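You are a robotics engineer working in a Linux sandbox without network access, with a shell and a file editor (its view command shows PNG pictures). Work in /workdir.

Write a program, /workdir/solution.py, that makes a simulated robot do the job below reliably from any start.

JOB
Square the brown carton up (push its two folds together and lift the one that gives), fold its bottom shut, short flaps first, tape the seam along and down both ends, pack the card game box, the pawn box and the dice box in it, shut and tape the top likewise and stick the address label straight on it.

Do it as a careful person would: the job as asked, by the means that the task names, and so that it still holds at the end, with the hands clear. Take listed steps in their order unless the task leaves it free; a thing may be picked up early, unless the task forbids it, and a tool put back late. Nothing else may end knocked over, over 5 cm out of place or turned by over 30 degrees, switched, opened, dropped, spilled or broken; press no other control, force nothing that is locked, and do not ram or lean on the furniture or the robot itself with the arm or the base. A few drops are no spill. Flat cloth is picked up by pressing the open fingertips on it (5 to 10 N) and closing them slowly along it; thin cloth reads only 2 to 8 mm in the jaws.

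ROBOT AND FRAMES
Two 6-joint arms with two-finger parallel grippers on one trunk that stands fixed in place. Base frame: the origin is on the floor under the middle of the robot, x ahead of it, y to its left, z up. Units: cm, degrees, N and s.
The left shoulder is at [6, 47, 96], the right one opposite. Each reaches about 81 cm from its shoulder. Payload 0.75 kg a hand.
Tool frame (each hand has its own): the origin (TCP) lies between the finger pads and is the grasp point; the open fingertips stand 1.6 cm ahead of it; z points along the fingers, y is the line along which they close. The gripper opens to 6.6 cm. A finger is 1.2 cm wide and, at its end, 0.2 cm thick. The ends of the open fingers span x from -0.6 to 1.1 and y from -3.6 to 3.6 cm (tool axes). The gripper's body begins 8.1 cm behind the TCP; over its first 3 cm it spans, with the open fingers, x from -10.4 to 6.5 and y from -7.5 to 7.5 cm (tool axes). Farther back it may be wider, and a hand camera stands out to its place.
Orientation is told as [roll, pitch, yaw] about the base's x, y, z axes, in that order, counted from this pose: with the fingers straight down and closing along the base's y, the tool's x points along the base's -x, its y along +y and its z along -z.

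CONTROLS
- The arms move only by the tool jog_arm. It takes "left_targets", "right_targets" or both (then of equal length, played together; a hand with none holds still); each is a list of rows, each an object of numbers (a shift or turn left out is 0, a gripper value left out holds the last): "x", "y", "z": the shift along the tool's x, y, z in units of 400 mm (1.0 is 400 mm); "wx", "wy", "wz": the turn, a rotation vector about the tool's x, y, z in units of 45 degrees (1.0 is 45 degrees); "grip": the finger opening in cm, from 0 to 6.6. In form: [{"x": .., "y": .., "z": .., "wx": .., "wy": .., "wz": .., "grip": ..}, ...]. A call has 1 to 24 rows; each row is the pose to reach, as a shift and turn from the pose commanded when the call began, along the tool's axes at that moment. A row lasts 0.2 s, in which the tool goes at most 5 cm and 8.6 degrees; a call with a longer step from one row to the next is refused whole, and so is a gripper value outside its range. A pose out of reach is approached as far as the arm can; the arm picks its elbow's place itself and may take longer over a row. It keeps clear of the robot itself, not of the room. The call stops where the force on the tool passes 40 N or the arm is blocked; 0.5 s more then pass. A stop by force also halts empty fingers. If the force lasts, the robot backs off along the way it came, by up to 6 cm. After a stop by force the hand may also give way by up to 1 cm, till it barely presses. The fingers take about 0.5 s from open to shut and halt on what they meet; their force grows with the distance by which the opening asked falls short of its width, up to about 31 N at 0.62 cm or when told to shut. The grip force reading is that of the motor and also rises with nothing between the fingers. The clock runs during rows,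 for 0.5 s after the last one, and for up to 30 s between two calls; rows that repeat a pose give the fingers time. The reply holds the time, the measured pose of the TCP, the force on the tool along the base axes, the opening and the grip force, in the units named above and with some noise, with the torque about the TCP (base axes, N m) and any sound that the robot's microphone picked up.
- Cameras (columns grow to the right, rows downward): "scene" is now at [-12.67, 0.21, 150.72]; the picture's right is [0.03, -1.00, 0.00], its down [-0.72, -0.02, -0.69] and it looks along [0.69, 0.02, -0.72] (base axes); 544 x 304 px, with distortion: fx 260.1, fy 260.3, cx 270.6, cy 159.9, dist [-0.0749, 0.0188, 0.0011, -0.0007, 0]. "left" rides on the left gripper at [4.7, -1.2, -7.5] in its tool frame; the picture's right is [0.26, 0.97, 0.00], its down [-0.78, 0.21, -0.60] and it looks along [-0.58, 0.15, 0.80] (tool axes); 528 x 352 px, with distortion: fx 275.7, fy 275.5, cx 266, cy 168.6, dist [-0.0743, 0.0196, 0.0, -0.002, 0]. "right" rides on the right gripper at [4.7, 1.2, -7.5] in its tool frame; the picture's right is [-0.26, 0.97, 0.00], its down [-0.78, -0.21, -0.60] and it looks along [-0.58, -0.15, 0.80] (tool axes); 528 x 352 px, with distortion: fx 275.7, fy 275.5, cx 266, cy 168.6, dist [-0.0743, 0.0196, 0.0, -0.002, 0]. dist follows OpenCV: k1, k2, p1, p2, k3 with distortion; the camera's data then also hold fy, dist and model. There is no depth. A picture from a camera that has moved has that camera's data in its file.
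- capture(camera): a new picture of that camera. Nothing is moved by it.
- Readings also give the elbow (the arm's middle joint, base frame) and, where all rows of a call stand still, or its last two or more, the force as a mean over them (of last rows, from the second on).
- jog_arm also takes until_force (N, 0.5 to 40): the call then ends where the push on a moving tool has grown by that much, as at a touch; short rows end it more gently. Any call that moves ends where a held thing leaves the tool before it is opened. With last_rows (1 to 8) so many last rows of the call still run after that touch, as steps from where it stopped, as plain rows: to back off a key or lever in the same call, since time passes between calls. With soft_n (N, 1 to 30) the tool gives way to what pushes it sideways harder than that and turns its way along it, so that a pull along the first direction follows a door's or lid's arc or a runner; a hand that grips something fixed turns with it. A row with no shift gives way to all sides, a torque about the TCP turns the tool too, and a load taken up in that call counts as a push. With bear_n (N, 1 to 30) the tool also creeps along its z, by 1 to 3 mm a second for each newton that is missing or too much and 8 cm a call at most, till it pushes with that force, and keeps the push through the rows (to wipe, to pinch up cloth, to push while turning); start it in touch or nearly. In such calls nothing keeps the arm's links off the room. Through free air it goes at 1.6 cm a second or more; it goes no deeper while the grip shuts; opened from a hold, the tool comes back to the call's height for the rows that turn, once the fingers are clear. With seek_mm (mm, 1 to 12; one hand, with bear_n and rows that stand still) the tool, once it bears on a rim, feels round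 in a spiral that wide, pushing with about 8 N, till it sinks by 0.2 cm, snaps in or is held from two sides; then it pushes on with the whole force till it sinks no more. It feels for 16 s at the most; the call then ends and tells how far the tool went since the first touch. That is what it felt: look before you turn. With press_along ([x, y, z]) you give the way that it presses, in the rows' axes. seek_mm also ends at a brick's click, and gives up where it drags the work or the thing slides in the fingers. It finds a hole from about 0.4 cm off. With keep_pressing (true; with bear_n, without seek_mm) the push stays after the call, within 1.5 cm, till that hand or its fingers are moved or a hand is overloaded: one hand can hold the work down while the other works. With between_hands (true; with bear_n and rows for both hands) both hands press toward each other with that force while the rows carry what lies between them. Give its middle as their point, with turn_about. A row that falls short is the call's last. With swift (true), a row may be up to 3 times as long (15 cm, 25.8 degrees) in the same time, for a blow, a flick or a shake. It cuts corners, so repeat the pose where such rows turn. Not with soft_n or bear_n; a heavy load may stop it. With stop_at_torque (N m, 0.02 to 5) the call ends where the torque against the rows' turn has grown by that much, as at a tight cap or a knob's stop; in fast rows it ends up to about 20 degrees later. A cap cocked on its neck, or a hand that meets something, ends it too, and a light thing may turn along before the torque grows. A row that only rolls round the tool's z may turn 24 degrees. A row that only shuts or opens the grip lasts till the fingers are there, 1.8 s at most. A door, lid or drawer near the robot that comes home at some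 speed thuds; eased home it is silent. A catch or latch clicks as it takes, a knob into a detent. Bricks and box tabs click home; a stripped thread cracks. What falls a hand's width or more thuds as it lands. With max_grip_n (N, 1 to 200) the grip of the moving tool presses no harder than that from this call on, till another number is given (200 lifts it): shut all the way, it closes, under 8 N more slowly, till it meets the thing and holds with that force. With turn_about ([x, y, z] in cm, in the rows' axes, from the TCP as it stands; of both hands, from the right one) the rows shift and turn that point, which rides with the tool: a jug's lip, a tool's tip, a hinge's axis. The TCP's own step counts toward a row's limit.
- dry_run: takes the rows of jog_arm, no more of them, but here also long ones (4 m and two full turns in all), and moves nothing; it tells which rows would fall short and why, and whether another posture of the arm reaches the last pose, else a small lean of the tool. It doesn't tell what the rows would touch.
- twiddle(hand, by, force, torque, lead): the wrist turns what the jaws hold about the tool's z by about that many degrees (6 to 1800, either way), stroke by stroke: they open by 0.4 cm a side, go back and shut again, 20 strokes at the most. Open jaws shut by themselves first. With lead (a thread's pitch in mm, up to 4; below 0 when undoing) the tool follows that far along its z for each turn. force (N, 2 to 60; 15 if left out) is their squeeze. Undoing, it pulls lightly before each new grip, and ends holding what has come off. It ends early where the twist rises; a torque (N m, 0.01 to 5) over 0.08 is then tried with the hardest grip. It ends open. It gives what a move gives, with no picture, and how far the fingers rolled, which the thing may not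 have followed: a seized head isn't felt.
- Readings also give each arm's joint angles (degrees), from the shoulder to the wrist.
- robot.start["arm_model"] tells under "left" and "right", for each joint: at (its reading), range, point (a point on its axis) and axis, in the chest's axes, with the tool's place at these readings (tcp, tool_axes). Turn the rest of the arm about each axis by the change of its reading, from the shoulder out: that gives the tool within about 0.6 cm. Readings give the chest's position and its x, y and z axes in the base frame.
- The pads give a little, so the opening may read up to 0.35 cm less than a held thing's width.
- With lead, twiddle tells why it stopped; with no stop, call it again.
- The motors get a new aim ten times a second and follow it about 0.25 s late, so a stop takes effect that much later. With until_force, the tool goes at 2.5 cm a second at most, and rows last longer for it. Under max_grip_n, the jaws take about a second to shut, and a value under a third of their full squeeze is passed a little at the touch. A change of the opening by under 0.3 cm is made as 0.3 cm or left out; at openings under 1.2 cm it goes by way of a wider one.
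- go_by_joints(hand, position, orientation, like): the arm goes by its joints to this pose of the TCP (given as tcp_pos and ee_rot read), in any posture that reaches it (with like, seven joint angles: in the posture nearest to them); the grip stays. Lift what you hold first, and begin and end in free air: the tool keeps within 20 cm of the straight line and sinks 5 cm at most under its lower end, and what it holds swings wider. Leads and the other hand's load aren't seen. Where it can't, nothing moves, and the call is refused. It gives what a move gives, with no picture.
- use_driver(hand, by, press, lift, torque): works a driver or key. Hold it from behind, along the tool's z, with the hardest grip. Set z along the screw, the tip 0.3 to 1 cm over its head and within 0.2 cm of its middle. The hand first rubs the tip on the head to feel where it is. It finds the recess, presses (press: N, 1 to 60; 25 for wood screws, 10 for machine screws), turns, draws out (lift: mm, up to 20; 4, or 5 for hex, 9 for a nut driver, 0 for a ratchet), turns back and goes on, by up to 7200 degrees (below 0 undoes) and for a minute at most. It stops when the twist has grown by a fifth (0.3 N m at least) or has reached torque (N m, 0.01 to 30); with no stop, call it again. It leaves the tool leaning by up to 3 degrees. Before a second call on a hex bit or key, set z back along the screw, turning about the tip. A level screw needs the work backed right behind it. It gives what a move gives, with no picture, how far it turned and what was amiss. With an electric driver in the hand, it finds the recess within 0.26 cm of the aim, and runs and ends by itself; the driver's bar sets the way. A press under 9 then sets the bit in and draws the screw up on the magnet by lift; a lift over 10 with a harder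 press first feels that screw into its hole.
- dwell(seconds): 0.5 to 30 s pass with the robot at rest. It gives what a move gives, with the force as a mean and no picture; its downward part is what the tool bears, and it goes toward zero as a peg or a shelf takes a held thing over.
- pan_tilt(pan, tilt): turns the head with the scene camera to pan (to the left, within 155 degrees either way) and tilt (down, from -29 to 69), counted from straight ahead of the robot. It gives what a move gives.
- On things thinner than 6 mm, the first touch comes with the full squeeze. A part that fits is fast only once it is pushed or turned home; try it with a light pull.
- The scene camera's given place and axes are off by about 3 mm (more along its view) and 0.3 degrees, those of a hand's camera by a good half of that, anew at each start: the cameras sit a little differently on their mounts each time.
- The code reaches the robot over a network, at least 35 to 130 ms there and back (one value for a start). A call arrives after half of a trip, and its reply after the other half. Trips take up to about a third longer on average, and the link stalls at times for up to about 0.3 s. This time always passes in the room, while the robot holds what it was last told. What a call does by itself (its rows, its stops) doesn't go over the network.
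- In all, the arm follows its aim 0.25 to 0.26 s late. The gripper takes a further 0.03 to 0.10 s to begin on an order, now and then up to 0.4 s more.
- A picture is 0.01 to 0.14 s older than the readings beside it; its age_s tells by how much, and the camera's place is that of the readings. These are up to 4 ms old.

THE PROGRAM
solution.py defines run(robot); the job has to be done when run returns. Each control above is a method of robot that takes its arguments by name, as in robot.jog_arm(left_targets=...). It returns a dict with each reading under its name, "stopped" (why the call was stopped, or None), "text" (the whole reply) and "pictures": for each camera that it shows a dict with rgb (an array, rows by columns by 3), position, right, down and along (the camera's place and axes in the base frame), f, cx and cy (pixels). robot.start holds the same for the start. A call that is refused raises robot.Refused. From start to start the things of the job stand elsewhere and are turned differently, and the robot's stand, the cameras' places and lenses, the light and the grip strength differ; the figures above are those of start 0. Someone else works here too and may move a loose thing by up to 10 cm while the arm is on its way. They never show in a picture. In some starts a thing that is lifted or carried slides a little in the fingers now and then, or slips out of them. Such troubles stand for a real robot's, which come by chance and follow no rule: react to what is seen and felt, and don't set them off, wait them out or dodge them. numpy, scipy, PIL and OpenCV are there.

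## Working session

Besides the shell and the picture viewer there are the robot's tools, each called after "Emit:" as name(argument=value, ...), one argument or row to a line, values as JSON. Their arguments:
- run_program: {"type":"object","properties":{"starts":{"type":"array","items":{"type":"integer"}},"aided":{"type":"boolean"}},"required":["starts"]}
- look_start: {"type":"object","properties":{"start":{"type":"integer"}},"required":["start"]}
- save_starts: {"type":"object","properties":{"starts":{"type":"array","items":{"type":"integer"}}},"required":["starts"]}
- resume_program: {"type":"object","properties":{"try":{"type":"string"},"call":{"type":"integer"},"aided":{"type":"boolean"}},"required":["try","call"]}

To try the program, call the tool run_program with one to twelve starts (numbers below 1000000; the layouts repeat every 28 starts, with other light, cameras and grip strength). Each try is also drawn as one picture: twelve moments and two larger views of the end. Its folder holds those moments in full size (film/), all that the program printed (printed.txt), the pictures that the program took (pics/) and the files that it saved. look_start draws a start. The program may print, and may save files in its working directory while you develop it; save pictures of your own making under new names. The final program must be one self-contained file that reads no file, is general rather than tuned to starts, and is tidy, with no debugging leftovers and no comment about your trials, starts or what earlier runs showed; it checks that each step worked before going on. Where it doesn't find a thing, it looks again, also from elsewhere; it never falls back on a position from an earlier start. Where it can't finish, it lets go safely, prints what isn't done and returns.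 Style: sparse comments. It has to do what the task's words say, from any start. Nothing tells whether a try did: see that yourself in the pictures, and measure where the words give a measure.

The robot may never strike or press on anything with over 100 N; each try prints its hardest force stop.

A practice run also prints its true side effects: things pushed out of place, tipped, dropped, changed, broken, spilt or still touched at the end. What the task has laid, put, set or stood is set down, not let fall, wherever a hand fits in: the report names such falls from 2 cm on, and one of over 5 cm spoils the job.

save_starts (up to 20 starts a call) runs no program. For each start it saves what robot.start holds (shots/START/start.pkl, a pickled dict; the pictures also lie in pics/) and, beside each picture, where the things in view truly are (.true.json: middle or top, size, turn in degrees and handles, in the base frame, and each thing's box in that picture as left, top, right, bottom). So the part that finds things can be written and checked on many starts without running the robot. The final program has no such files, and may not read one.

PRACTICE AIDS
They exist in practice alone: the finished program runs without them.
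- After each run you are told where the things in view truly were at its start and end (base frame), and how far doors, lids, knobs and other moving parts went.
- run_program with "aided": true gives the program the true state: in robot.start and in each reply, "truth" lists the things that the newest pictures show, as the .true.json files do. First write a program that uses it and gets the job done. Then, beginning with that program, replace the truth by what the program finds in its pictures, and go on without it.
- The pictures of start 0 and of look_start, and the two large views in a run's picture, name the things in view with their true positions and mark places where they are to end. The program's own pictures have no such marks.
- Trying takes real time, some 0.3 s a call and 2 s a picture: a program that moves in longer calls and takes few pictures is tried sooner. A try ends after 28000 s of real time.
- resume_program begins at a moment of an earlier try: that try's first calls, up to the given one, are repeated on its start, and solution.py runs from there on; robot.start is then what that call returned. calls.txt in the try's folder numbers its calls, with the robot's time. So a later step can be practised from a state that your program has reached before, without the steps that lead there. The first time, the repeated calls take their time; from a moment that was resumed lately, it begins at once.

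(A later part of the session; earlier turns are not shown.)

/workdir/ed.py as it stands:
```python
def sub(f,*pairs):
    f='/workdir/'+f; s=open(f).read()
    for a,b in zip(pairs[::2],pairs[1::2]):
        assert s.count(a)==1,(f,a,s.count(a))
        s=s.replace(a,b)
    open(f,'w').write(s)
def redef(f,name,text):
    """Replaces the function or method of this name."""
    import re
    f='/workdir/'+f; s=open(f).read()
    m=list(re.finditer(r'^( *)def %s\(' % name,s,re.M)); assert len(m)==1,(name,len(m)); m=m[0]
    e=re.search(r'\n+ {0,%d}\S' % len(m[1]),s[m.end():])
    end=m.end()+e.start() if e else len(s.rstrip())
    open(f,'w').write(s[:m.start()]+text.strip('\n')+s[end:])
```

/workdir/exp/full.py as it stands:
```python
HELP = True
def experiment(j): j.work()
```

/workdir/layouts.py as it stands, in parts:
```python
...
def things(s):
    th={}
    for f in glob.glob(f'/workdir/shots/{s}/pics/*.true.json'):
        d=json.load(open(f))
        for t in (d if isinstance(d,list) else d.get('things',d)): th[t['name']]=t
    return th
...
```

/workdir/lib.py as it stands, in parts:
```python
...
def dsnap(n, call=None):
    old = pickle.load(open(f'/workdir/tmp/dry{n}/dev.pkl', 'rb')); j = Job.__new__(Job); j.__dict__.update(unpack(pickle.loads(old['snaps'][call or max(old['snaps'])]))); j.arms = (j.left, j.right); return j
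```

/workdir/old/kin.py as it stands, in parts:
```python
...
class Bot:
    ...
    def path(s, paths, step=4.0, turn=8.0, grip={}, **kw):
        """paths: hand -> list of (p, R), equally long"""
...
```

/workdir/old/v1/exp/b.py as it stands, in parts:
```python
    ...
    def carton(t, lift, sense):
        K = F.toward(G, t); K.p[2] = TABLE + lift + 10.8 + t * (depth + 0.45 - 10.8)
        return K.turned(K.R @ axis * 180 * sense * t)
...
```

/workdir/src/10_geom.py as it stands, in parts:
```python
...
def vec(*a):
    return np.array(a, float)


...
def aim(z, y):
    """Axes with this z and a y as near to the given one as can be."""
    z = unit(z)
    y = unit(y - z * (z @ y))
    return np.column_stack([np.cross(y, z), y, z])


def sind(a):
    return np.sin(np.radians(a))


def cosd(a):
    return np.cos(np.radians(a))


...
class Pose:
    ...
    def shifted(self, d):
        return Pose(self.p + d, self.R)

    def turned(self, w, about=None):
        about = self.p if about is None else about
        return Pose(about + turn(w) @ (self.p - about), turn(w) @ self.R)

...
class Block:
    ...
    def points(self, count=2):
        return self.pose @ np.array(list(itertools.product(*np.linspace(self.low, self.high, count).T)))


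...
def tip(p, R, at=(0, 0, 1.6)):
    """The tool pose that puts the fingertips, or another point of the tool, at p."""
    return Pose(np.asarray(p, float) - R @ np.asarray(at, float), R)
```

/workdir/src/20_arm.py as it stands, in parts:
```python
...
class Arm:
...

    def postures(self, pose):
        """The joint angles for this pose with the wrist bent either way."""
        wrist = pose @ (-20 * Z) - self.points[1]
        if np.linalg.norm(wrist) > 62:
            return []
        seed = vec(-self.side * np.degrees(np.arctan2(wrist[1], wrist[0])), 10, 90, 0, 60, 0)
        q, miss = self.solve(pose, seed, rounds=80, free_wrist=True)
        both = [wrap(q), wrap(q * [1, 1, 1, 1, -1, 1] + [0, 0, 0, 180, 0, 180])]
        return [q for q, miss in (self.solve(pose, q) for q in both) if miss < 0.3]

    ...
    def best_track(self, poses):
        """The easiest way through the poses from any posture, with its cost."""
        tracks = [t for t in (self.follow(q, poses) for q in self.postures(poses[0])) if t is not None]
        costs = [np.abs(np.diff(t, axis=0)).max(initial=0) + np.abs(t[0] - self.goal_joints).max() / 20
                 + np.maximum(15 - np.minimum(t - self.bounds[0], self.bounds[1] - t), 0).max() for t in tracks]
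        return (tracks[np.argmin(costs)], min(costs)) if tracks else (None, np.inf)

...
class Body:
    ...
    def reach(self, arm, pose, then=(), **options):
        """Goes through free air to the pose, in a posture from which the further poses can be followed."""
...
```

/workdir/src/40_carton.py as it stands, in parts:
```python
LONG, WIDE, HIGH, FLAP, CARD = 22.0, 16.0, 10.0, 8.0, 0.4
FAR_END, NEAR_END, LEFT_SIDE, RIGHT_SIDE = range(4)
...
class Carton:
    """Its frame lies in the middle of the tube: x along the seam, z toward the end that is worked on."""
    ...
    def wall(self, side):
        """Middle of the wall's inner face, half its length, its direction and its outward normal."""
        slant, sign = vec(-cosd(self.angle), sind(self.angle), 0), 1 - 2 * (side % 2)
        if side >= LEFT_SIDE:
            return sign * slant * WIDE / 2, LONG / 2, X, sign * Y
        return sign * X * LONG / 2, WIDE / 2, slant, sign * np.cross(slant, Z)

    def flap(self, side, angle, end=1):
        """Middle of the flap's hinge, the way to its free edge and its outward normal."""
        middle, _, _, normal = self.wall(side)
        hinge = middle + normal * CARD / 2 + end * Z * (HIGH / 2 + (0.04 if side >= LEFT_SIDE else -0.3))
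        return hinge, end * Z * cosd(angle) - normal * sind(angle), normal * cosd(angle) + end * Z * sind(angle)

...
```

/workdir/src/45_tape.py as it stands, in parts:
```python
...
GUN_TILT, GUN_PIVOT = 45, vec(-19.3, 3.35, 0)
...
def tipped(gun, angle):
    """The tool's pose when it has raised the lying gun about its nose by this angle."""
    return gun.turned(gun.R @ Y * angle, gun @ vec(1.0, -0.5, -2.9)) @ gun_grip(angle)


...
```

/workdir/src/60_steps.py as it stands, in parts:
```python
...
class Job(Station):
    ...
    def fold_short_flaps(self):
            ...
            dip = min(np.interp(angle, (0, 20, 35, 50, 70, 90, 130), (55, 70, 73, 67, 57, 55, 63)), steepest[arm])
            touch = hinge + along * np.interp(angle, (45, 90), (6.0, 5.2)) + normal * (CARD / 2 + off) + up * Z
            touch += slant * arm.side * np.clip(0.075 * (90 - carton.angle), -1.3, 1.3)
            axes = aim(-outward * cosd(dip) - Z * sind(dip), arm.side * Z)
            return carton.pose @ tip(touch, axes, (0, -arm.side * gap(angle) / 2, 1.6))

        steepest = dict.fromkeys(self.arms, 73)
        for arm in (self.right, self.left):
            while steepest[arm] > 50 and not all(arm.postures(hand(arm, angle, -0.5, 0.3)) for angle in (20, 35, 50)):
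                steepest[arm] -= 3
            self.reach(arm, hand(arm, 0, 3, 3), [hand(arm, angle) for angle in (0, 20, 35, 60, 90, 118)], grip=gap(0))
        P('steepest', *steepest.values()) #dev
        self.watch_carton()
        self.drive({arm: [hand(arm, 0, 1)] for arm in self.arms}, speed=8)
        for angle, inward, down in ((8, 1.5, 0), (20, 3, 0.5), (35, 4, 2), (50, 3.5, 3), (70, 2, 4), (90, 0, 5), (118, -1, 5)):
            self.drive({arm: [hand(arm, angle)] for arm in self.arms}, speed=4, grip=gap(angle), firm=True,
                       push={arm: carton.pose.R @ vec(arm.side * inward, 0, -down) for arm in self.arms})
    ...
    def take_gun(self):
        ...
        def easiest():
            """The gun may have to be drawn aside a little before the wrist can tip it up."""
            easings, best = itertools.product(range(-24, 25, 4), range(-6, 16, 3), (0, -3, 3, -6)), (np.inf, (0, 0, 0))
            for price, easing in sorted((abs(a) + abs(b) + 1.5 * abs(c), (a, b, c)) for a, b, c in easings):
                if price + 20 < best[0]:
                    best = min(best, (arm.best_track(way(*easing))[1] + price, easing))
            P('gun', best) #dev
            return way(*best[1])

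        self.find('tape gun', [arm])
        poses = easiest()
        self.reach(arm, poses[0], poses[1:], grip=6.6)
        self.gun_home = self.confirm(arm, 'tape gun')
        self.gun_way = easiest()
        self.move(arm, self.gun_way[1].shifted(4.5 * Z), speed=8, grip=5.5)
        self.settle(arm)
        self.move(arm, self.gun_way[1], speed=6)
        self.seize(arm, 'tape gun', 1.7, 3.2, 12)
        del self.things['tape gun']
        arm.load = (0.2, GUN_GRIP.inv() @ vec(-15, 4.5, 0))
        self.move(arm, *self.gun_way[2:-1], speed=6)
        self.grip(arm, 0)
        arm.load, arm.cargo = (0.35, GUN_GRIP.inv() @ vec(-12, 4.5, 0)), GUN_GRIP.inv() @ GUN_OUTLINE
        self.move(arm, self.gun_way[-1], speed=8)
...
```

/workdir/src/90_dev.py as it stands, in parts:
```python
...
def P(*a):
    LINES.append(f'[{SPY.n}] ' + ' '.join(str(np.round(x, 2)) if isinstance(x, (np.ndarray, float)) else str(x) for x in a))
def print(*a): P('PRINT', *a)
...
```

```bash
cd /workdir && cat > tmp/g.py <<'E'
import sys; sys.path.insert(0,'/workdir')
from lib import *
j=dsnap(19); gun=j.things['tape gun'].pose; arm=j.right
print(arm.limits.T)
def way(turned, nearer, aside):
    eased = gun.turned(Z * turned, gun @ GUN_PIVOT).shifted(gun.R @ vec(-nearer, aside, 0))
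    poses = [tipped(gun, 0), tipped(gun, 3)] + [tipped(eased, angle) for angle in np.linspace(5, GUN_TILT, 6)]
    return [poses[0].shifted(8 * Z), *poses, poses[-1].shifted(6 * Z - 2 * X)]
for e in ((0,0,0),(12,0,0)):
  for p in way(*e): print([q.round() for q in arm.postures(p)])
  print()
j=dsnap(0); carton=j.carton; self=j
def gap(angle): return np.interp(angle, (45, 75), (2.6, 1.3))
def hand(arm, angle, off=0.0, up=0.0, st=73):
    side, squared = NEAR_END if arm is self.left else FAR_END, np.interp(angle, (0, 30), (carton.angle, 90))
    hinge, along, normal = Carton(Pose(), squared).flap(side, angle)
    _, _, slant, outward = Carton(Pose(), squared).wall(side)
    dip = min(np.interp(angle, (0, 20, 35, 50, 70, 90, 130), (55, 70, 73, 67, 57, 55, 63)), st)
    touch = hinge + along * np.interp(angle, (45, 90), (6.0, 5.2)) + normal * (CARD / 2 + off) + up * Z
    axes = aim(-outward * cosd(dip) - Z * sind(dip), arm.side * Z)
    return carton.pose @ tip(touch, axes, (0, -arm.side * gap(angle) / 2, 1.6))
for st in (73,64):
  for a in ((0,3,3),(0,),(20,),(35,),(60,),(90,),(118,)): print(a,[q.round() for q in j.left.postures(hand(j.left,*a,st=st))])
E
python3 tmp/g.py
```

```text
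[[-175. -104.    2. -175. -105. -175.]
 [ 175.   70.  178.  175.  126.  175.]]
[array([  6.,  16., 108.,  -0.,  56., 177.])]
[array([  6.,  26., 111.,  -0.,  43., 177.])]
[array([  6.,  24., 111.,  -0.,  45., 177.])]
[array([  6.,  24., 110.,  -0.,  46., 177.])]
[array([  6.,  21., 108.,  -0.,  51., 177.]), array([  6.,  21., 108., 180., -51.,  -3.])]
[array([  7.,  20., 104.,  -0.,  56., 177.])]
[array([  7.,  20.,  99.,  -0.,  62., 177.])]
[array([  7.,  21.,  92.,  -0.,  67., 177.])]
[array([  7.,  23.,  85.,  -0.,  72., 177.])]
[array([  7.,  16.,  83.,  -0.,  80., 178.])]

[array([  6.,  16., 108.,  -0.,  56., 177.])]
[array([  6.,  26., 111.,  -0.,  43., 177.])]
[array([  6.,  24., 111.,  -0.,  45., 177.])]
[array([  7.,  23., 110.,   0.,  46., 165.])]
[array([  7.,  21., 108.,   0.,  51., 165.])]
[array([  7.,  20., 104.,   0.,  56., 166.])]
[array([  8.,  20.,  99.,   0.,  62., 166.])]
[array([  8.,  20.,  93.,   0.,  67., 167.])]
[array([  9.,  23.,  85.,   0.,  72., 167.])]
[array([  9.,  16.,  84.,   0.,  80., 168.])]

(0, 3, 3) [array([ 58.,  22.,  84.,   2.,  39., -93.]), array([  58.,   22.,   84., -178.,  -39.,   87.])]
(0,) [array([ 58.,  30.,  78.,   2.,  38., -93.]), array([  58.,   30.,   78., -178.,  -38.,   87.])]
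(20,) [array([ 58.,  46.,  44.,   1.,  70., -92.])]
(35,) [array([ 59.,  60.,  18.,   0.,  85., -92.])]
(60,) [array([ 58.,  47.,  50.,   1.,  55., -92.])]
(90,) [array([ 58.,  44.,  65.,   1.,  37., -93.]), array([  58.,   44.,   65., -179.,  -37.,   87.])]
(118,) [array([ 58.,  48.,  60.,   1.,  43., -92.]), array([  58.,   48.,   60., -179.,  -43.,   88.])]
(0, 3, 3) [array([ 58.,  22.,  84.,   2.,  39., -93.]), array([  58.,   22.,   84., -178.,  -39.,   87.])]
(0,) [array([ 58.,  30.,  78.,   2.,  38., -93.]), array([  58.,   30.,   78., -178.,  -38.,   87.])]
(20,) [array([ 58.,  40.,  56.,   1.,  57., -92.]), array([  58.,   40.,   56., -179.,  -57.,   88.])]
(35,) [array([ 58.,  44.,  50.,   1.,  59., -92.])]
(60,) [array([ 58.,  47.,  50.,   1.,  55., -92.])]
(90,) [array([ 58.,  44.,  65.,   1.,  37., -93.]), array([  58.,   44.,   65., -179.,  -37.,   87.])]
(118,) [array([ 58.,  48.,  60.,   1.,  43., -92.]), array([  58.,   48.,   60., -179.,  -43.,   88.])]
```

```bash
cd /workdir && python3 - <<'E'
from ed import *
sub('src/60_steps.py',
"""            while steepest[arm] > 50 and not all(arm.postures(hand(arm, angle, -0.5, 0.3)) for angle in (20, 35, 50)):""",
"""            while steepest[arm] > 50 and max(arm.stretch(hand(arm, angle)) for angle in (20, 35, 50)) > 58.5:""",
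"""        def way(turned, nearer, aside):
            gun = self.things['tape gun'].pose
            eased = gun.turned(Z * turned, gun @ GUN_PIVOT).shifted(gun.R @ vec(-nearer, aside, 0))
            poses = [tipped(gun, 0), tipped(gun, 3)] + [tipped(eased, angle) for angle in np.linspace(5, GUN_TILT, 6)]
""","""        def way(twist, nearer):
            gun = self.things['tape gun'].pose
            askew, eased = gun.turned(Z * twist, gun @ GUN_PIVOT), gun.turned(Z * twist) @ Pose(-nearer * X)
            poses = [tipped(askew, 0), tipped(askew, 3)] + [tipped(eased, angle) for angle in np.linspace(5, GUN_TILT, 6)]
""",
'''            """The gun may have to be drawn aside a little before the wrist can tip it up."""
            easings, best = itertools.product(range(-24, 25, 4), range(-6, 16, 3), (0, -3, 3, -6)), (np.inf, (0, 0, 0))
            for price, easing in sorted((abs(a) + abs(b) + 1.5 * abs(c), (a, b, c)) for a, b, c in easings):
                if price + 20 < best[0]:
                    best = min(best, (arm.best_track(way(*easing))[1] + price, easing))
            P('gun', best) #dev
            return way(*best[1])
''','''            """At the end of the wrist's roll or of the arm's reach, the gun is first turned or drawn nearer a little."""
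            best = min(itertools.product(range(-12, 13, 4), range(0, 10, 3)),
                       key=lambda easing: arm.best_track(way(*easing))[1] + 2 * abs(easing[0]) + easing[1])
            P('gun', best) #dev
            return way(*best)
''',
"""        self.gun_way = easiest()
""","""        self.gun_way = easiest()
        self.reach(arm, self.gun_way[0], self.gun_way[1:])
""")
sub('src/20_arm.py',
'''    def postures(self, pose):
        """The joint angles for this pose with the wrist bent either way."""
        wrist = pose @ (-20 * Z) - self.points[1]
        if np.linalg.norm(wrist) > 62:
            return []
''','''    def stretch(self, pose):
        """The distance from the shoulder to the wrist."""
        return np.linalg.norm(pose @ (-20 * Z) - self.points[1] - self.errors[12:])

    def postures(self, pose):
        """The joint angles for this pose with the wrist bent either way."""
        if self.stretch(pose) > 61:
            return []
        wrist = pose @ (-20 * Z) - self.points[1]
''')
E
./mk exp/full.py; ./dryall
```

```text
== 0 shift 7.68 lean (0, 0) steepest 58 73 gun (0, 0) gun (0, 0) steepest 64 73 gun (0, 0) gun (0, 0) 
155 right carton 0.7 gun lay_tape go move
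174 right table 0.3 gun seal return_gun move
== 1 shift 6 lean (0, 15) steepest 58 73 gun (0, 0) gun (0, 0) steepest 64 73 gun (0, 0) gun (0, 0) 
156 right carton 0.7 gun lay_tape go move
175 right table 0.2 gun seal return_gun move
== 2 shift 17.06 lean (0, 0) steepest 61 73 gun (0, 6) gun (0, 6) steepest 70 73 gun (0, 6) gun (0, 6) 
155 right carton 0.7 gun lay_tape go move
174 right table 0.7 gun seal return_gun move
== 3 shift 6 lean (0, 0) steepest 55 73 gun (0, 0) gun (0, 0) steepest 64 73 gun (0, 0) gun (0, 0) 
155 right carton 0.7 gun lay_tape go move
174 right table 0.6 gun seal return_gun move
== 4 shift 17.03 lean (0, 0) steepest 58 73 gun (4, 0) gun (4, 0) steepest 64 73 gun (4, 0) gun (4, 0) 
154 right carton 0.7 gun lay_tape go move
173 right table 0.3 gun seal return_gun move
199 right tape gun 1.1 cam insist flip carry
== 5 shift 6 lean (30, 30) steepest 58 73 gun (0, 0) gun (0, 0) steepest 64 73 gun (0, 0) gun (0, 0) 
155 right carton 0.7 gun lay_tape go move
174 right table 0.3 gun seal return_gun move
== 6 shift 12.8 lean (0, 0) steepest 58 73 gun (0, 0) gun (0, 0) steepest 64 73 gun (0, 0) gun (0, 0) 
155 right carton 0.7 gun lay_tape go move
174 right table 0.4 gun seal return_gun move
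203 right tape gun 1.1 cam insist flip carry
== 7 shift 11.83 lean (0, 0) steepest 58 73 gun (0, 0) gun (0, 0) steepest 64 73 gun (0, 0) gun (0, 0) 
155 right carton 0.7 gun lay_tape go move
174 right table 0.4 gun seal return_gun move
203 right tape gun 1.1 cam insist flip carry
== 8 shift 6.99 lean (0, 5) steepest 58 73 gun (0, 0) gun (0, 0) steepest 64 73 gun (0, 0) gun (0, 0) 
155 right carton 0.7 gun lay_tape go move
174 right table 0.3 gun seal return_gun move
== 9 shift 6 lean (0, 10) steepest 55 73 gun (0, 0) gun (0, 0) steepest 64 73 gun (0, 0) gun (0, 0) 
155 right carton 0.7 gun lay_tape go move
174 right table 0.3 gun seal return_gun move
== 10 shift 9.05 lean (0, 0) steepest 58 73 gun (0, 0) gun (0, 0) steepest 64 73 gun (0, 0) gun (0, 0) 
155 right carton 0.7 gun lay_tape go move
174 right table 0.7 gun seal return_gun move
== 11 shift 6 lean (0, 5) steepest 52 73 gun (0, 0) gun (0, 0) steepest 64 73 gun (0, 0) gun (0, 0) 
155 right carton 0.7 gun lay_tape go move
173 right table 0.2 gun seal return_gun move
== 12 shift 15.21 lean (15, 0) steepest 58 73 gun (0, 3) gun (0, 3) steepest 64 73 gun (0, 3) gun (0, 3) 
155 right carton 0.7 gun lay_tape go move
173 right table 0.2 gun seal return_gun move
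203 right tape gun 1.1 cam insist flip carry
== 13 shift 10.75 lean (15, 0) steepest 58 73 gun (-8, 0) gun (-8, 0) steepest 64 73 gun (-8, 0) gun (-8, 0) 
154 right carton 0.7 gun lay_tape go move
172 right table 0.2 gun seal return_gun move
201 right tape gun 1.1 cam insist flip carry
== 14 shift 6 lean (0, 10) steepest 55 73 gun (0, 0) gun (0, 0) steepest 64 73 gun (0, 0) gun (0, 0) 
155 right carton 0.7 gun lay_tape go move
173 right table 0.2 gun seal return_gun move
== 15 shift 15.44 lean (0, 0) steepest 58 73 gun (0, 0) gun (0, 0) steepest 64 73 gun (0, 0) gun (0, 0) 
155 right carton 0.7 gun lay_tape go move
174 right table 0.6 gun seal return_gun move
203 right tape gun 1.1 cam insist flip carry
== 16 shift 12.96 lean (0, 0) steepest 58 73 gun (0, 0) gun (0, 0) steepest 64 73 gun (0, 0) gun (0, 0) 
155 right carton 0.7 gun lay_tape go move
174 right table 0.4 gun seal return_gun move
203 right tape gun 1.1 cam insist flip carry
== 17 shift 8.2 lean (0, 0) steepest 58 73 gun (0, 0) gun (0, 0) steepest 64 73 gun (0, 0) gun (0, 0) 
32 left pawn box 1.1 cam insist square_up press
155 right carton 0.7 gun lay_tape go move
174 right table 0.4 gun seal return_gun move
== 18 shift 6 lean (0, 20) steepest 52 73 gun (0, 0) gun (0, 0) steepest 64 73 gun (0, 0) gun (0, 0) 
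155 right carton 0.7 gun lay_tape go move
174 right table 0.3 gun seal return_gun move
== 19 shift 16.49 lean (0, 0) steepest 58 73 gun (4, 0) gun (4, 0) steepest 64 73 gun (4, 0) gun (4, 0) 
155 right carton 0.7 gun lay_tape go move
174 right table 0.4 gun seal return_gun move
203 right tape gun 1.1 cam insist flip carry
```

```bash
cd /workdir && sed -i 's/for angle in (20, 35, 50)) > 58.5:/for angle in (20, 35, 50)) > 59.3:/' src/60_steps.py && cat exp/full.py exp/common.py && ./mk exp/full.py && ./dryall 0 18
```

```text
HELP = True
def experiment(j): j.work()
def watch(arm, eye, target, up=-1):
    z = unit(np.asarray(target, float) - eye); cam = Pose(eye, aim(z, -up * Z))
    return cam @ arm.eye.inv()
def LT(j, cam='left'):
    j.picture(cam); t = SPY.fresh.get('address label')
    if t: P('  L', t['centre'], t.get('yaw'), t.get('tilt'), t.get('size'), 'in tool', j.left.pose.inv() @ (t['centre'] + true_offset(j)), [k for k in SPY.fresh if 'label' in k])
```

```bash
cd /workdir && echo "true" >> mk && sed -i 's/^HELP = True/HELP = True; PATIENCE = 6/' exp/full.py && ./mk exp/full.py && ./dryall 0 18
```

```text
== 0 shift 7.68 lean (0, 0) steepest 61 73 gun (0, 0) gun (0, 0) steepest 67 73 gun (0, 0) gun (0, 0) 
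155 right carton 0.7 gun lay_tape go move
174 right table 0.3 gun seal return_gun move
== 18 shift 6 lean (0, 20) steepest 55 73 gun (0, 0) gun (0, 0) steepest 67 73 gun (0, 0) gun (0, 0) 
156 right carton 0.7 gun lay_tape go move
175 right table 0.3 gun seal return_gun move
```

Emit:
run_program(
  starts=[1,2,5,6],
  aided=true,
)

```text
start 1: the program ran to its end; ended at 389 s after 227 calls; force stops 0; side effects: none; picture: runs/065_start1/film.png
truly, at the start (base frame, cm): card game box middle [38.9, 5.6, 77.0], turned -77.0 degrees; brown carton inside top [44.1, -12.8, 84.2], turned -104.0 degrees; pawn box middle [52.5, 20.9, 77.4], turned 122.0 degrees; dice box middle [47.3, 14.3, 76.9], turned -101.0 degrees; address label middle [65.8, 10.1, 83.4], turned -104.0 degrees; brown carton left bottom flap middle [40.7, -8.8, 76.7], turned to 0.0 degrees (shut 90.0, open 0.0); brown carton back bottom flap middle [35.7, -27.1, 77.0], turned to 0.0 degrees (shut 90.0, open 0.0); brown carton front bottom flap middle [39.6, -11.6, 76.1], turned to 0.0 degrees (shut 90.0, open 0.0); brown carton left wall middle [49.2, -11.0, 76.7], turned to 2.0 degrees (shut 90.0, open 0.0); brown carton back wall middle [44.5, -29.4, 77.0], turned to 178.0 degrees (shut 90.0, open 0.0); packing board middle [48.4, -22.1, 75.4], turned -104.0 degrees; label feeder middle [68.4, 9.5, 79.6], turned -104.0 degrees; brown carton back top flap middle [53.4, -31.6, 77.0], turned to 0.0 degrees (shut 90.0, open 0.0); brown carton left top flap middle [57.7, -13.1, 76.7], turned to 0.0 degrees (shut 90.0, open 0.0); brown carton front top flap middle [57.3, -16.1, 76.1], turned to 0.0 degrees (shut 90.0, open 0.0)
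truly, at the end (base frame, cm): brown carton middle [47.1, -10.5, 89.0], turned 149.0 degrees; card game box middle [38.9, 5.5, 77.0], turned -77.0 degrees; brown carton inside top [42.8, -17.5, 93.5], turned 149.0 degrees; pawn box middle [52.5, 20.9, 77.4], turned 122.0 degrees; dice box middle [47.3, 14.3, 76.9], turned -101.0 degrees; address label middle [65.8, 10.1, 83.4], turned -104.0 degrees; brown carton back bottom flap middle [41.2, -21.3, 94.1], turned to 90.3 degrees (shut 90.0, open 0.0); brown carton front bottom flap middle [45.0, -14.0, 94.1], turned to 90.4 degrees (shut 90.0, open 0.0); brown carton left bottom flap middle [49.1, -21.5, 93.3], turned to 95.6 degrees (shut 90.0, open 0.0); brown carton right bottom flap middle [37.1, -13.8, 93.3], turned to 96.7 degrees (shut 90.0, open 0.0); brown carton back wall middle [39.1, -24.8, 89.0], turned to 87.8 degrees (shut 90.0, open 0.0); brown carton left wall middle [52.6, -23.5, 89.0], turned to 92.2 degrees (shut 90.0, open 0.0); brown carton right wall middle [33.5, -11.8, 89.0], turned to 92.2 degrees (shut 90.0, open 0.0); brown carton back top flap middle [39.1, -24.7, 79.9], turned to 1.3 degrees (shut 90.0, open 0.0); brown carton left top flap middle [52.6, -23.5, 80.3], turned to 0.0 degrees (shut 90.0, open 0.0); brown carton front top flap middle [47.1, -10.5, 79.9], turned to -0.9 degrees (shut 90.0, open 0.0)
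truly, parts that move: brown carton left bottom flap turns from 90 (shut) to 0 (open) degrees: 0 at the start, 0 to 157.6 on the way, 95.6 at the end; brown carton back bottom flap turns from 90 (shut) to 0 (open) degrees: 0 at the start, -2.5 to 90.4 on the way, 90.3 at the end; brown carton front bottom flap turns from 90 (shut) to 0 (open) degrees: 0 at the start, 0 to 90.5 on the way, 90.4 at the end; brown carton left wall turns from 90 (shut) to 0 (open) degrees: 2 at the start, 2 to 135 on the way, 92.2 at the end; brown carton back wall turns from 90 (shut) to 0 (open) degrees: 178 at the start, 45 to 178 on the way, 87.8 at the end; brown carton back top flap turns from 90 (shut) to 0 (open) degrees: 0 at the start, -0.8 to 1.9 on the way, 1.3 at the end; brown carton left top flap turns from 90 (shut) to 0 (open) degrees: 0 at the start, 0 to 0 on the way, 0 at the end; brown carton front top flap turns from 90 (shut) to 0 (open) degrees: 0 at the start, -1.2 to 1.2 on the way, -0.9 at the end

start 2: the program ran to its end; ended at 137 s after 68 calls; force stops 0; side effects: none; picture: runs/065_start2/film.png
truly, at the start (base frame, cm): brown carton middle [48.9, 2.4, 76.1], turned -75.0 degrees; card game box middle [34.2, 16.6, 77.0], turned -72.0 degrees; brown carton inside top [44.6, 1.2, 84.2], turned -75.0 degrees; pawn box middle [45.4, 19.5, 77.4], turned -72.0 degrees; dice box middle [30.3, 25.0, 76.9], turned 99.0 degrees; address label middle [52.4, 31.8, 83.4], turned -75.0 degrees; brown carton front bottom flap middle [40.1, 0.0, 76.1], turned to 0.0 degrees (shut 90.0, open 0.0); brown carton left bottom flap middle [39.7, 3.0, 76.7], turned to 0.0 degrees (shut 90.0, open 0.0); brown carton back bottom flap middle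 [44.2, -15.4, 77.0], turned to 0.0 degrees (shut 90.0, open 0.0); brown carton left wall middle [48.1, 5.3, 76.7], turned to 2.0 degrees (shut 90.0, open 0.0); packing board middle [52.9, -4.9, 75.4], turned -75.0 degrees; brown carton back wall middle [53.0, -13.1, 77.0], turned to 178.0 degrees (shut 90.0, open 0.0); label feeder middle [55.0, 32.4, 79.6], turned -75.0 degrees; brown carton left top flap middle [56.6, 7.5, 76.7], turned to 0.0 degrees (shut 90.0, open 0.0); brown carton front top flap middle [57.7, 4.7, 76.1], turned to 0.0 degrees (shut 90.0, open 0.0); brown carton back top flap middle [61.8, -10.7, 77.0], turned to 0.0 degrees (shut 90.0, open 0.0)
truly, at the end (base frame, cm): brown carton middle [52.2, -10.8, 89.0], turned 120.0 degrees; card game box middle [34.2, 16.6, 77.0], turned -72.0 degrees; brown carton inside top [45.1, -14.9, 93.5], turned 120.0 degrees; pawn box middle [45.4, 20.0, 77.4], turned -74.0 degrees; dice box middle [30.3, 25.0, 76.9], turned 99.0 degrees; address label middle [52.4, 31.8, 83.4], turned -75.0 degrees; brown carton back bottom flap middle [37.9, -18.7, 98.2], turned to 0.3 degrees (shut 90.0, open 0.0); brown carton left bottom flap middle [50.6, -24.5, 97.8], turned to 0.0 degrees (shut 90.0, open 0.0); brown carton back wall middle [37.8, -18.8, 89.0], turned to 91.0 degrees (shut 90.0, open 0.0); brown carton left wall middle [50.6, -24.5, 89.0], turned to 89.0 degrees (shut 90.0, open 0.0)
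truly, parts that move: brown carton front bottom flap turns from 90 (shut) to 0 (open) degrees: 0 at the start, 0 to 0.4 on the way, 0.4 at the end; brown carton left bottom flap turns from 90 (shut) to 0 (open) degrees: 0 at the start, 0 to 0 on the way, 0 at the end; brown carton back bottom flap turns from 90 (shut) to 0 (open) degrees: 0 at the start, -2.3 to 0.3 on the way, 0.3 at the end; brown carton left wall turns from 90 (shut) to 0 (open) degrees: 2 at the start, 2 to 135 on the way, 89 at the end; brown carton back wall turns from 90 (shut) to 0 (open) degrees: 178 at the start, 45 to 178 on the way, 91 at the end; brown carton left top flap turns from 90 (shut) to 0 (open) degrees: 0 at the start, 0 to 0 on the way, -0 at the end; brown carton front top flap turns from 90 (shut) to 0 (open) degrees: 0 at the start, 0 to 1.3 on the way, 1.3 at the end; brown carton back top flap turns from 90 (shut) to 0 (open) degrees: 0 at the start, -1.6 to 0 on the way, -1.6 at the end

start 5: the program ran to its end; ended at 251 s after 121 calls; force stops 0; side effects: none; picture: runs/065_start5/film.png
truly, at the start (base frame, cm): card game box middle [31.7, 11.2, 77.0], turned -156.0 degrees; brown carton inside top [44.3, -11.5, 84.2], turned -91.0 degrees; pawn box middle [42.0, 9.6, 77.4], turned 151.0 degrees; dice box middle [29.0, 20.7, 76.9], turned -86.0 degrees; address label middle [52.6, 13.1, 83.4], turned -88.0 degrees; label feeder middle [55.2, 13.2, 79.6], turned -88.0 degrees; brown carton left bottom flap middle [40.0, -8.4, 76.7], turned to 0.0 degrees (shut 90.0, open 0.0); brown carton front bottom flap middle [39.6, -11.4, 76.1], turned to 0.0 degrees (shut 90.0, open 0.0); brown carton left wall middle [48.8, -8.5, 76.7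], turned to 2.0 degrees (shut 90.0, open 0.0); brown carton back bottom flap middle [39.4, -27.4, 77.0], turned to 0.0 degrees (shut 90.0, open 0.0); packing board middle [44.8, -22.7, 75.4], turned -88.0 degrees; brown carton left top flap middle [57.5, -8.6, 76.7], turned to 0.0 degrees (shut 90.0, open 0.0); brown carton back wall middle [48.5, -27.5, 77.0], turned to 178.0 degrees (shut 90.0, open 0.0); brown carton front top flap middle [57.9, -11.7, 76.1], turned to 0.0 degrees (shut 90.0, open 0.0)
truly, at the end (base frame, cm): brown carton middle [47.1, -11.1, 89.0], turned 150.0 degrees; card game box middle [31.7, 11.2, 77.0], turned -156.0 degrees; brown carton inside top [43.0, -18.1, 93.5], turned 150.0 degrees; pawn box middle [42.0, 9.6, 77.4], turned 151.0 degrees; dice box middle [29.0, 20.7, 76.9], turned -86.0 degrees; address label middle [52.6, 13.1, 83.4], turned -88.0 degrees; brown carton back bottom flap middle [38.5, -25.0, 98.2], turned to 0.4 degrees (shut 90.0, open 0.0); brown carton back wall middle [38.5, -25.0, 89.0], turned to 91.7 degrees (shut 90.0, open 0.0); brown carton right bottom flap middle [36.5, -14.5, 93.2], turned to 97.5 degrees (shut 90.0, open 0.0); brown carton left bottom flap middle [49.0, -21.5, 93.3], turned to 96.3 degrees (shut 90.0, open 0.0); brown carton front bottom flap middle [47.0, -11.2, 98.2], turned to 1.2 degrees (shut 90.0, open 0.0); brown carton right wall middle [33.1, -12.4, 89.0], turned to 88.3 degrees (shut 90.0, open 0.0); brown carton left wall middle [52.5, -23.7, 89.0], turned to 88.3 degrees (shut 90.0, open 0.0); brown carton back top flap middle [38.5, -25.0, 79.9], turned to 0.6 degrees (shut 90.0, open 0.0); brown carton right top flap middle [33.1, -12.4, 80.3], turned to -0.0 degrees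 (shut 90.0, open 0.0); brown carton left top flap middle [52.5, -23.7, 80.3], turned to -0.0 degrees (shut 90.0, open 0.0)
truly, parts that move: brown carton left bottom flap turns from 90 (shut) to 0 (open) degrees: 0 at the start, 0 to 158.6 on the way, 96.3 at the end; brown carton front bottom flap turns from 90 (shut) to 0 (open) degrees: 0 at the start, 0 to 2.1 on the way, 1.2 at the end; brown carton left wall turns from 90 (shut) to 0 (open) degrees: 2 at the start, 2 to 135 on the way, 88.3 at the end; brown carton back bottom flap turns from 90 (shut) to 0 (open) degrees: 0 at the start, -2.5 to 0.9 on the way, 0.4 at the end; brown carton left top flap turns from 90 (shut) to 0 (open) degrees: 0 at the start, 0 to 0 on the way, -0 at the end; brown carton back wall turns from 90 (shut) to 0 (open) degrees: 178 at the start, 45 to 178 on the way, 91.7 at the end; brown carton front top flap turns from 90 (shut) to 0 (open) degrees: 0 at the start, 0 to 1.1 on the way, 0.8 at the end; brown carton back top flap turns from 90 (shut) to 0 (open) degrees: 0 at the start, -0.7 to 0.6 on the way, 0.6 at the end

start 6: the program ran to its end; ended at 617 s after 390 calls; force stops 0; side effects: none; picture: runs/065_start6/film.png
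truly, at the start (base frame, cm): brown carton middle [44.6, -4.2, 76.1], turned -83.0 degrees; card game box middle [32.9, 15.3, 77.0], turned 49.0 degrees; brown carton inside top [40.2, -4.7, 84.2], turned -83.0 degrees; pawn box middle [43.5, 25.5, 77.4], turned 27.0 degrees; dice box middle [27.5, 28.3, 76.9], turned -156.0 degrees; address label middle [52.3, 24.4, 83.4], turned -83.0 degrees; label feeder middle [54.9, 24.7, 79.6], turned -83.0 degrees; brown carton left bottom flap middle [35.6, -2.2, 76.7], turned to 0.0 degrees (shut 90.0, open 0.0); brown carton front bottom flap middle [35.6, -5.3, 76.1], turned to 0.0 degrees (shut 90.0, open 0.0); brown carton back bottom flap middle [37.4, -21.1, 77.0], turned to 0.0 degrees (shut 90.0, open 0.0); brown carton left wall middle [44.3, -1.2, 76.7], turned to 2.0 degrees (shut 90.0, open 0.0); packing board middle [47.6, -11.9, 75.4], turned -83.0 degrees; brown carton back wall middle [46.5, -20.1, 77.0], turned to 178.0 degrees (shut 90.0, open 0.0); brown carton left top flap middle [53.0, -0.2, 76.7], turned to 0.0 degrees (shut 90.0, open 0.0); brown carton front top flap middle [53.7, -3.1, 76.1], turned to 0.0 degrees (shut 90.0, open 0.0); brown carton back top flap middle [55.6, -19.0, 77.0], turned to 0.0 degrees (shut 90.0, open 0.0)
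truly, at the end (base frame, cm): brown carton middle [30.3, -26.7, 81.1], turned 89.0 degrees; card game box middle [43.3, -26.5, 77.7], turned -176.0 degrees; brown carton inside top [38.4, -26.8, 76.7], turned 89.0 degrees; pawn box middle [43.5, 25.5, 77.4], turned 27.0 degrees; dice box middle [27.5, 28.3, 76.9], turned -156.0 degrees; address label middle [52.3, 24.4, 83.4], turned -83.0 degrees; brown carton left top flap middle [38.3, -38.2, 89.9], turned to -0.0 degrees (shut 90.0, open 0.0); brown carton front top flap middle [30.3, -26.7, 90.3], turned to 0.3 degrees (shut 90.0, open 0.0); brown carton back top flap middle [46.6, -27.5, 90.3], turned to 0.0 degrees (shut 90.0, open 0.0); brown carton left wall middle [38.3, -38.2, 81.1], turned to 91.9 degrees (shut 90.0, open 0.0); brown carton right top flap middle [38.6, -15.9, 89.9], turned to 0.1 degrees (shut 90.0, open 0.0); brown carton left bottom flap middle [38.5, -34.2, 76.5], turned to 90.0 degrees (shut 90.0, open 0.0); brown carton back wall middle [46.6, -27.5, 81.1], turned to 88.1 degrees (shut 90.0, open 0.0); brown carton front bottom flap middle [34.3, -26.7, 76.1], turned to 90.3 degrees (shut 90.0, open 0.0); brown carton back bottom flap middle [42.6, -27.4, 76.1], turned to 90.3 degrees (shut 90.0, open 0.0); blue tape gun middle [51.5, -43.1, 78.8], turned 19.0 degrees
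truly, parts that move: brown carton left bottom flap turns from 90 (shut) to 0 (open) degrees: 0 at the start, 0 to 159 on the way, 90 at the end; brown carton front bottom flap turns from 90 (shut) to 0 (open) degrees: 0 at the start, 0 to 90.5 on the way, 90.3 at the end; brown carton back bottom flap turns from 90 (shut) to 0 (open) degrees: 0 at the start, -2.3 to 90.5 on the way, 90.3 at the end; brown carton left wall turns from 90 (shut) to 0 (open) degrees: 2 at the start, 2 to 135 on the way, 91.9 at the end; brown carton back wall turns from 90 (shut) to 0 (open) degrees: 178 at the start, 45 to 178 on the way, 88.1 at the end; brown carton left top flap turns from 90 (shut) to 0 (open) degrees: 0 at the start, 0 to 0 on the way, -0 at the end; brown carton front top flap turns from 90 (shut) to 0 (open) degrees: 0 at the start, -4.7 to 1.4 on the way, 0.3 at the end; brown carton back top flap turns from 90 (shut) to 0 (open) degrees: 0 at the start, -2 to 2 on the way, 0 at the end
```

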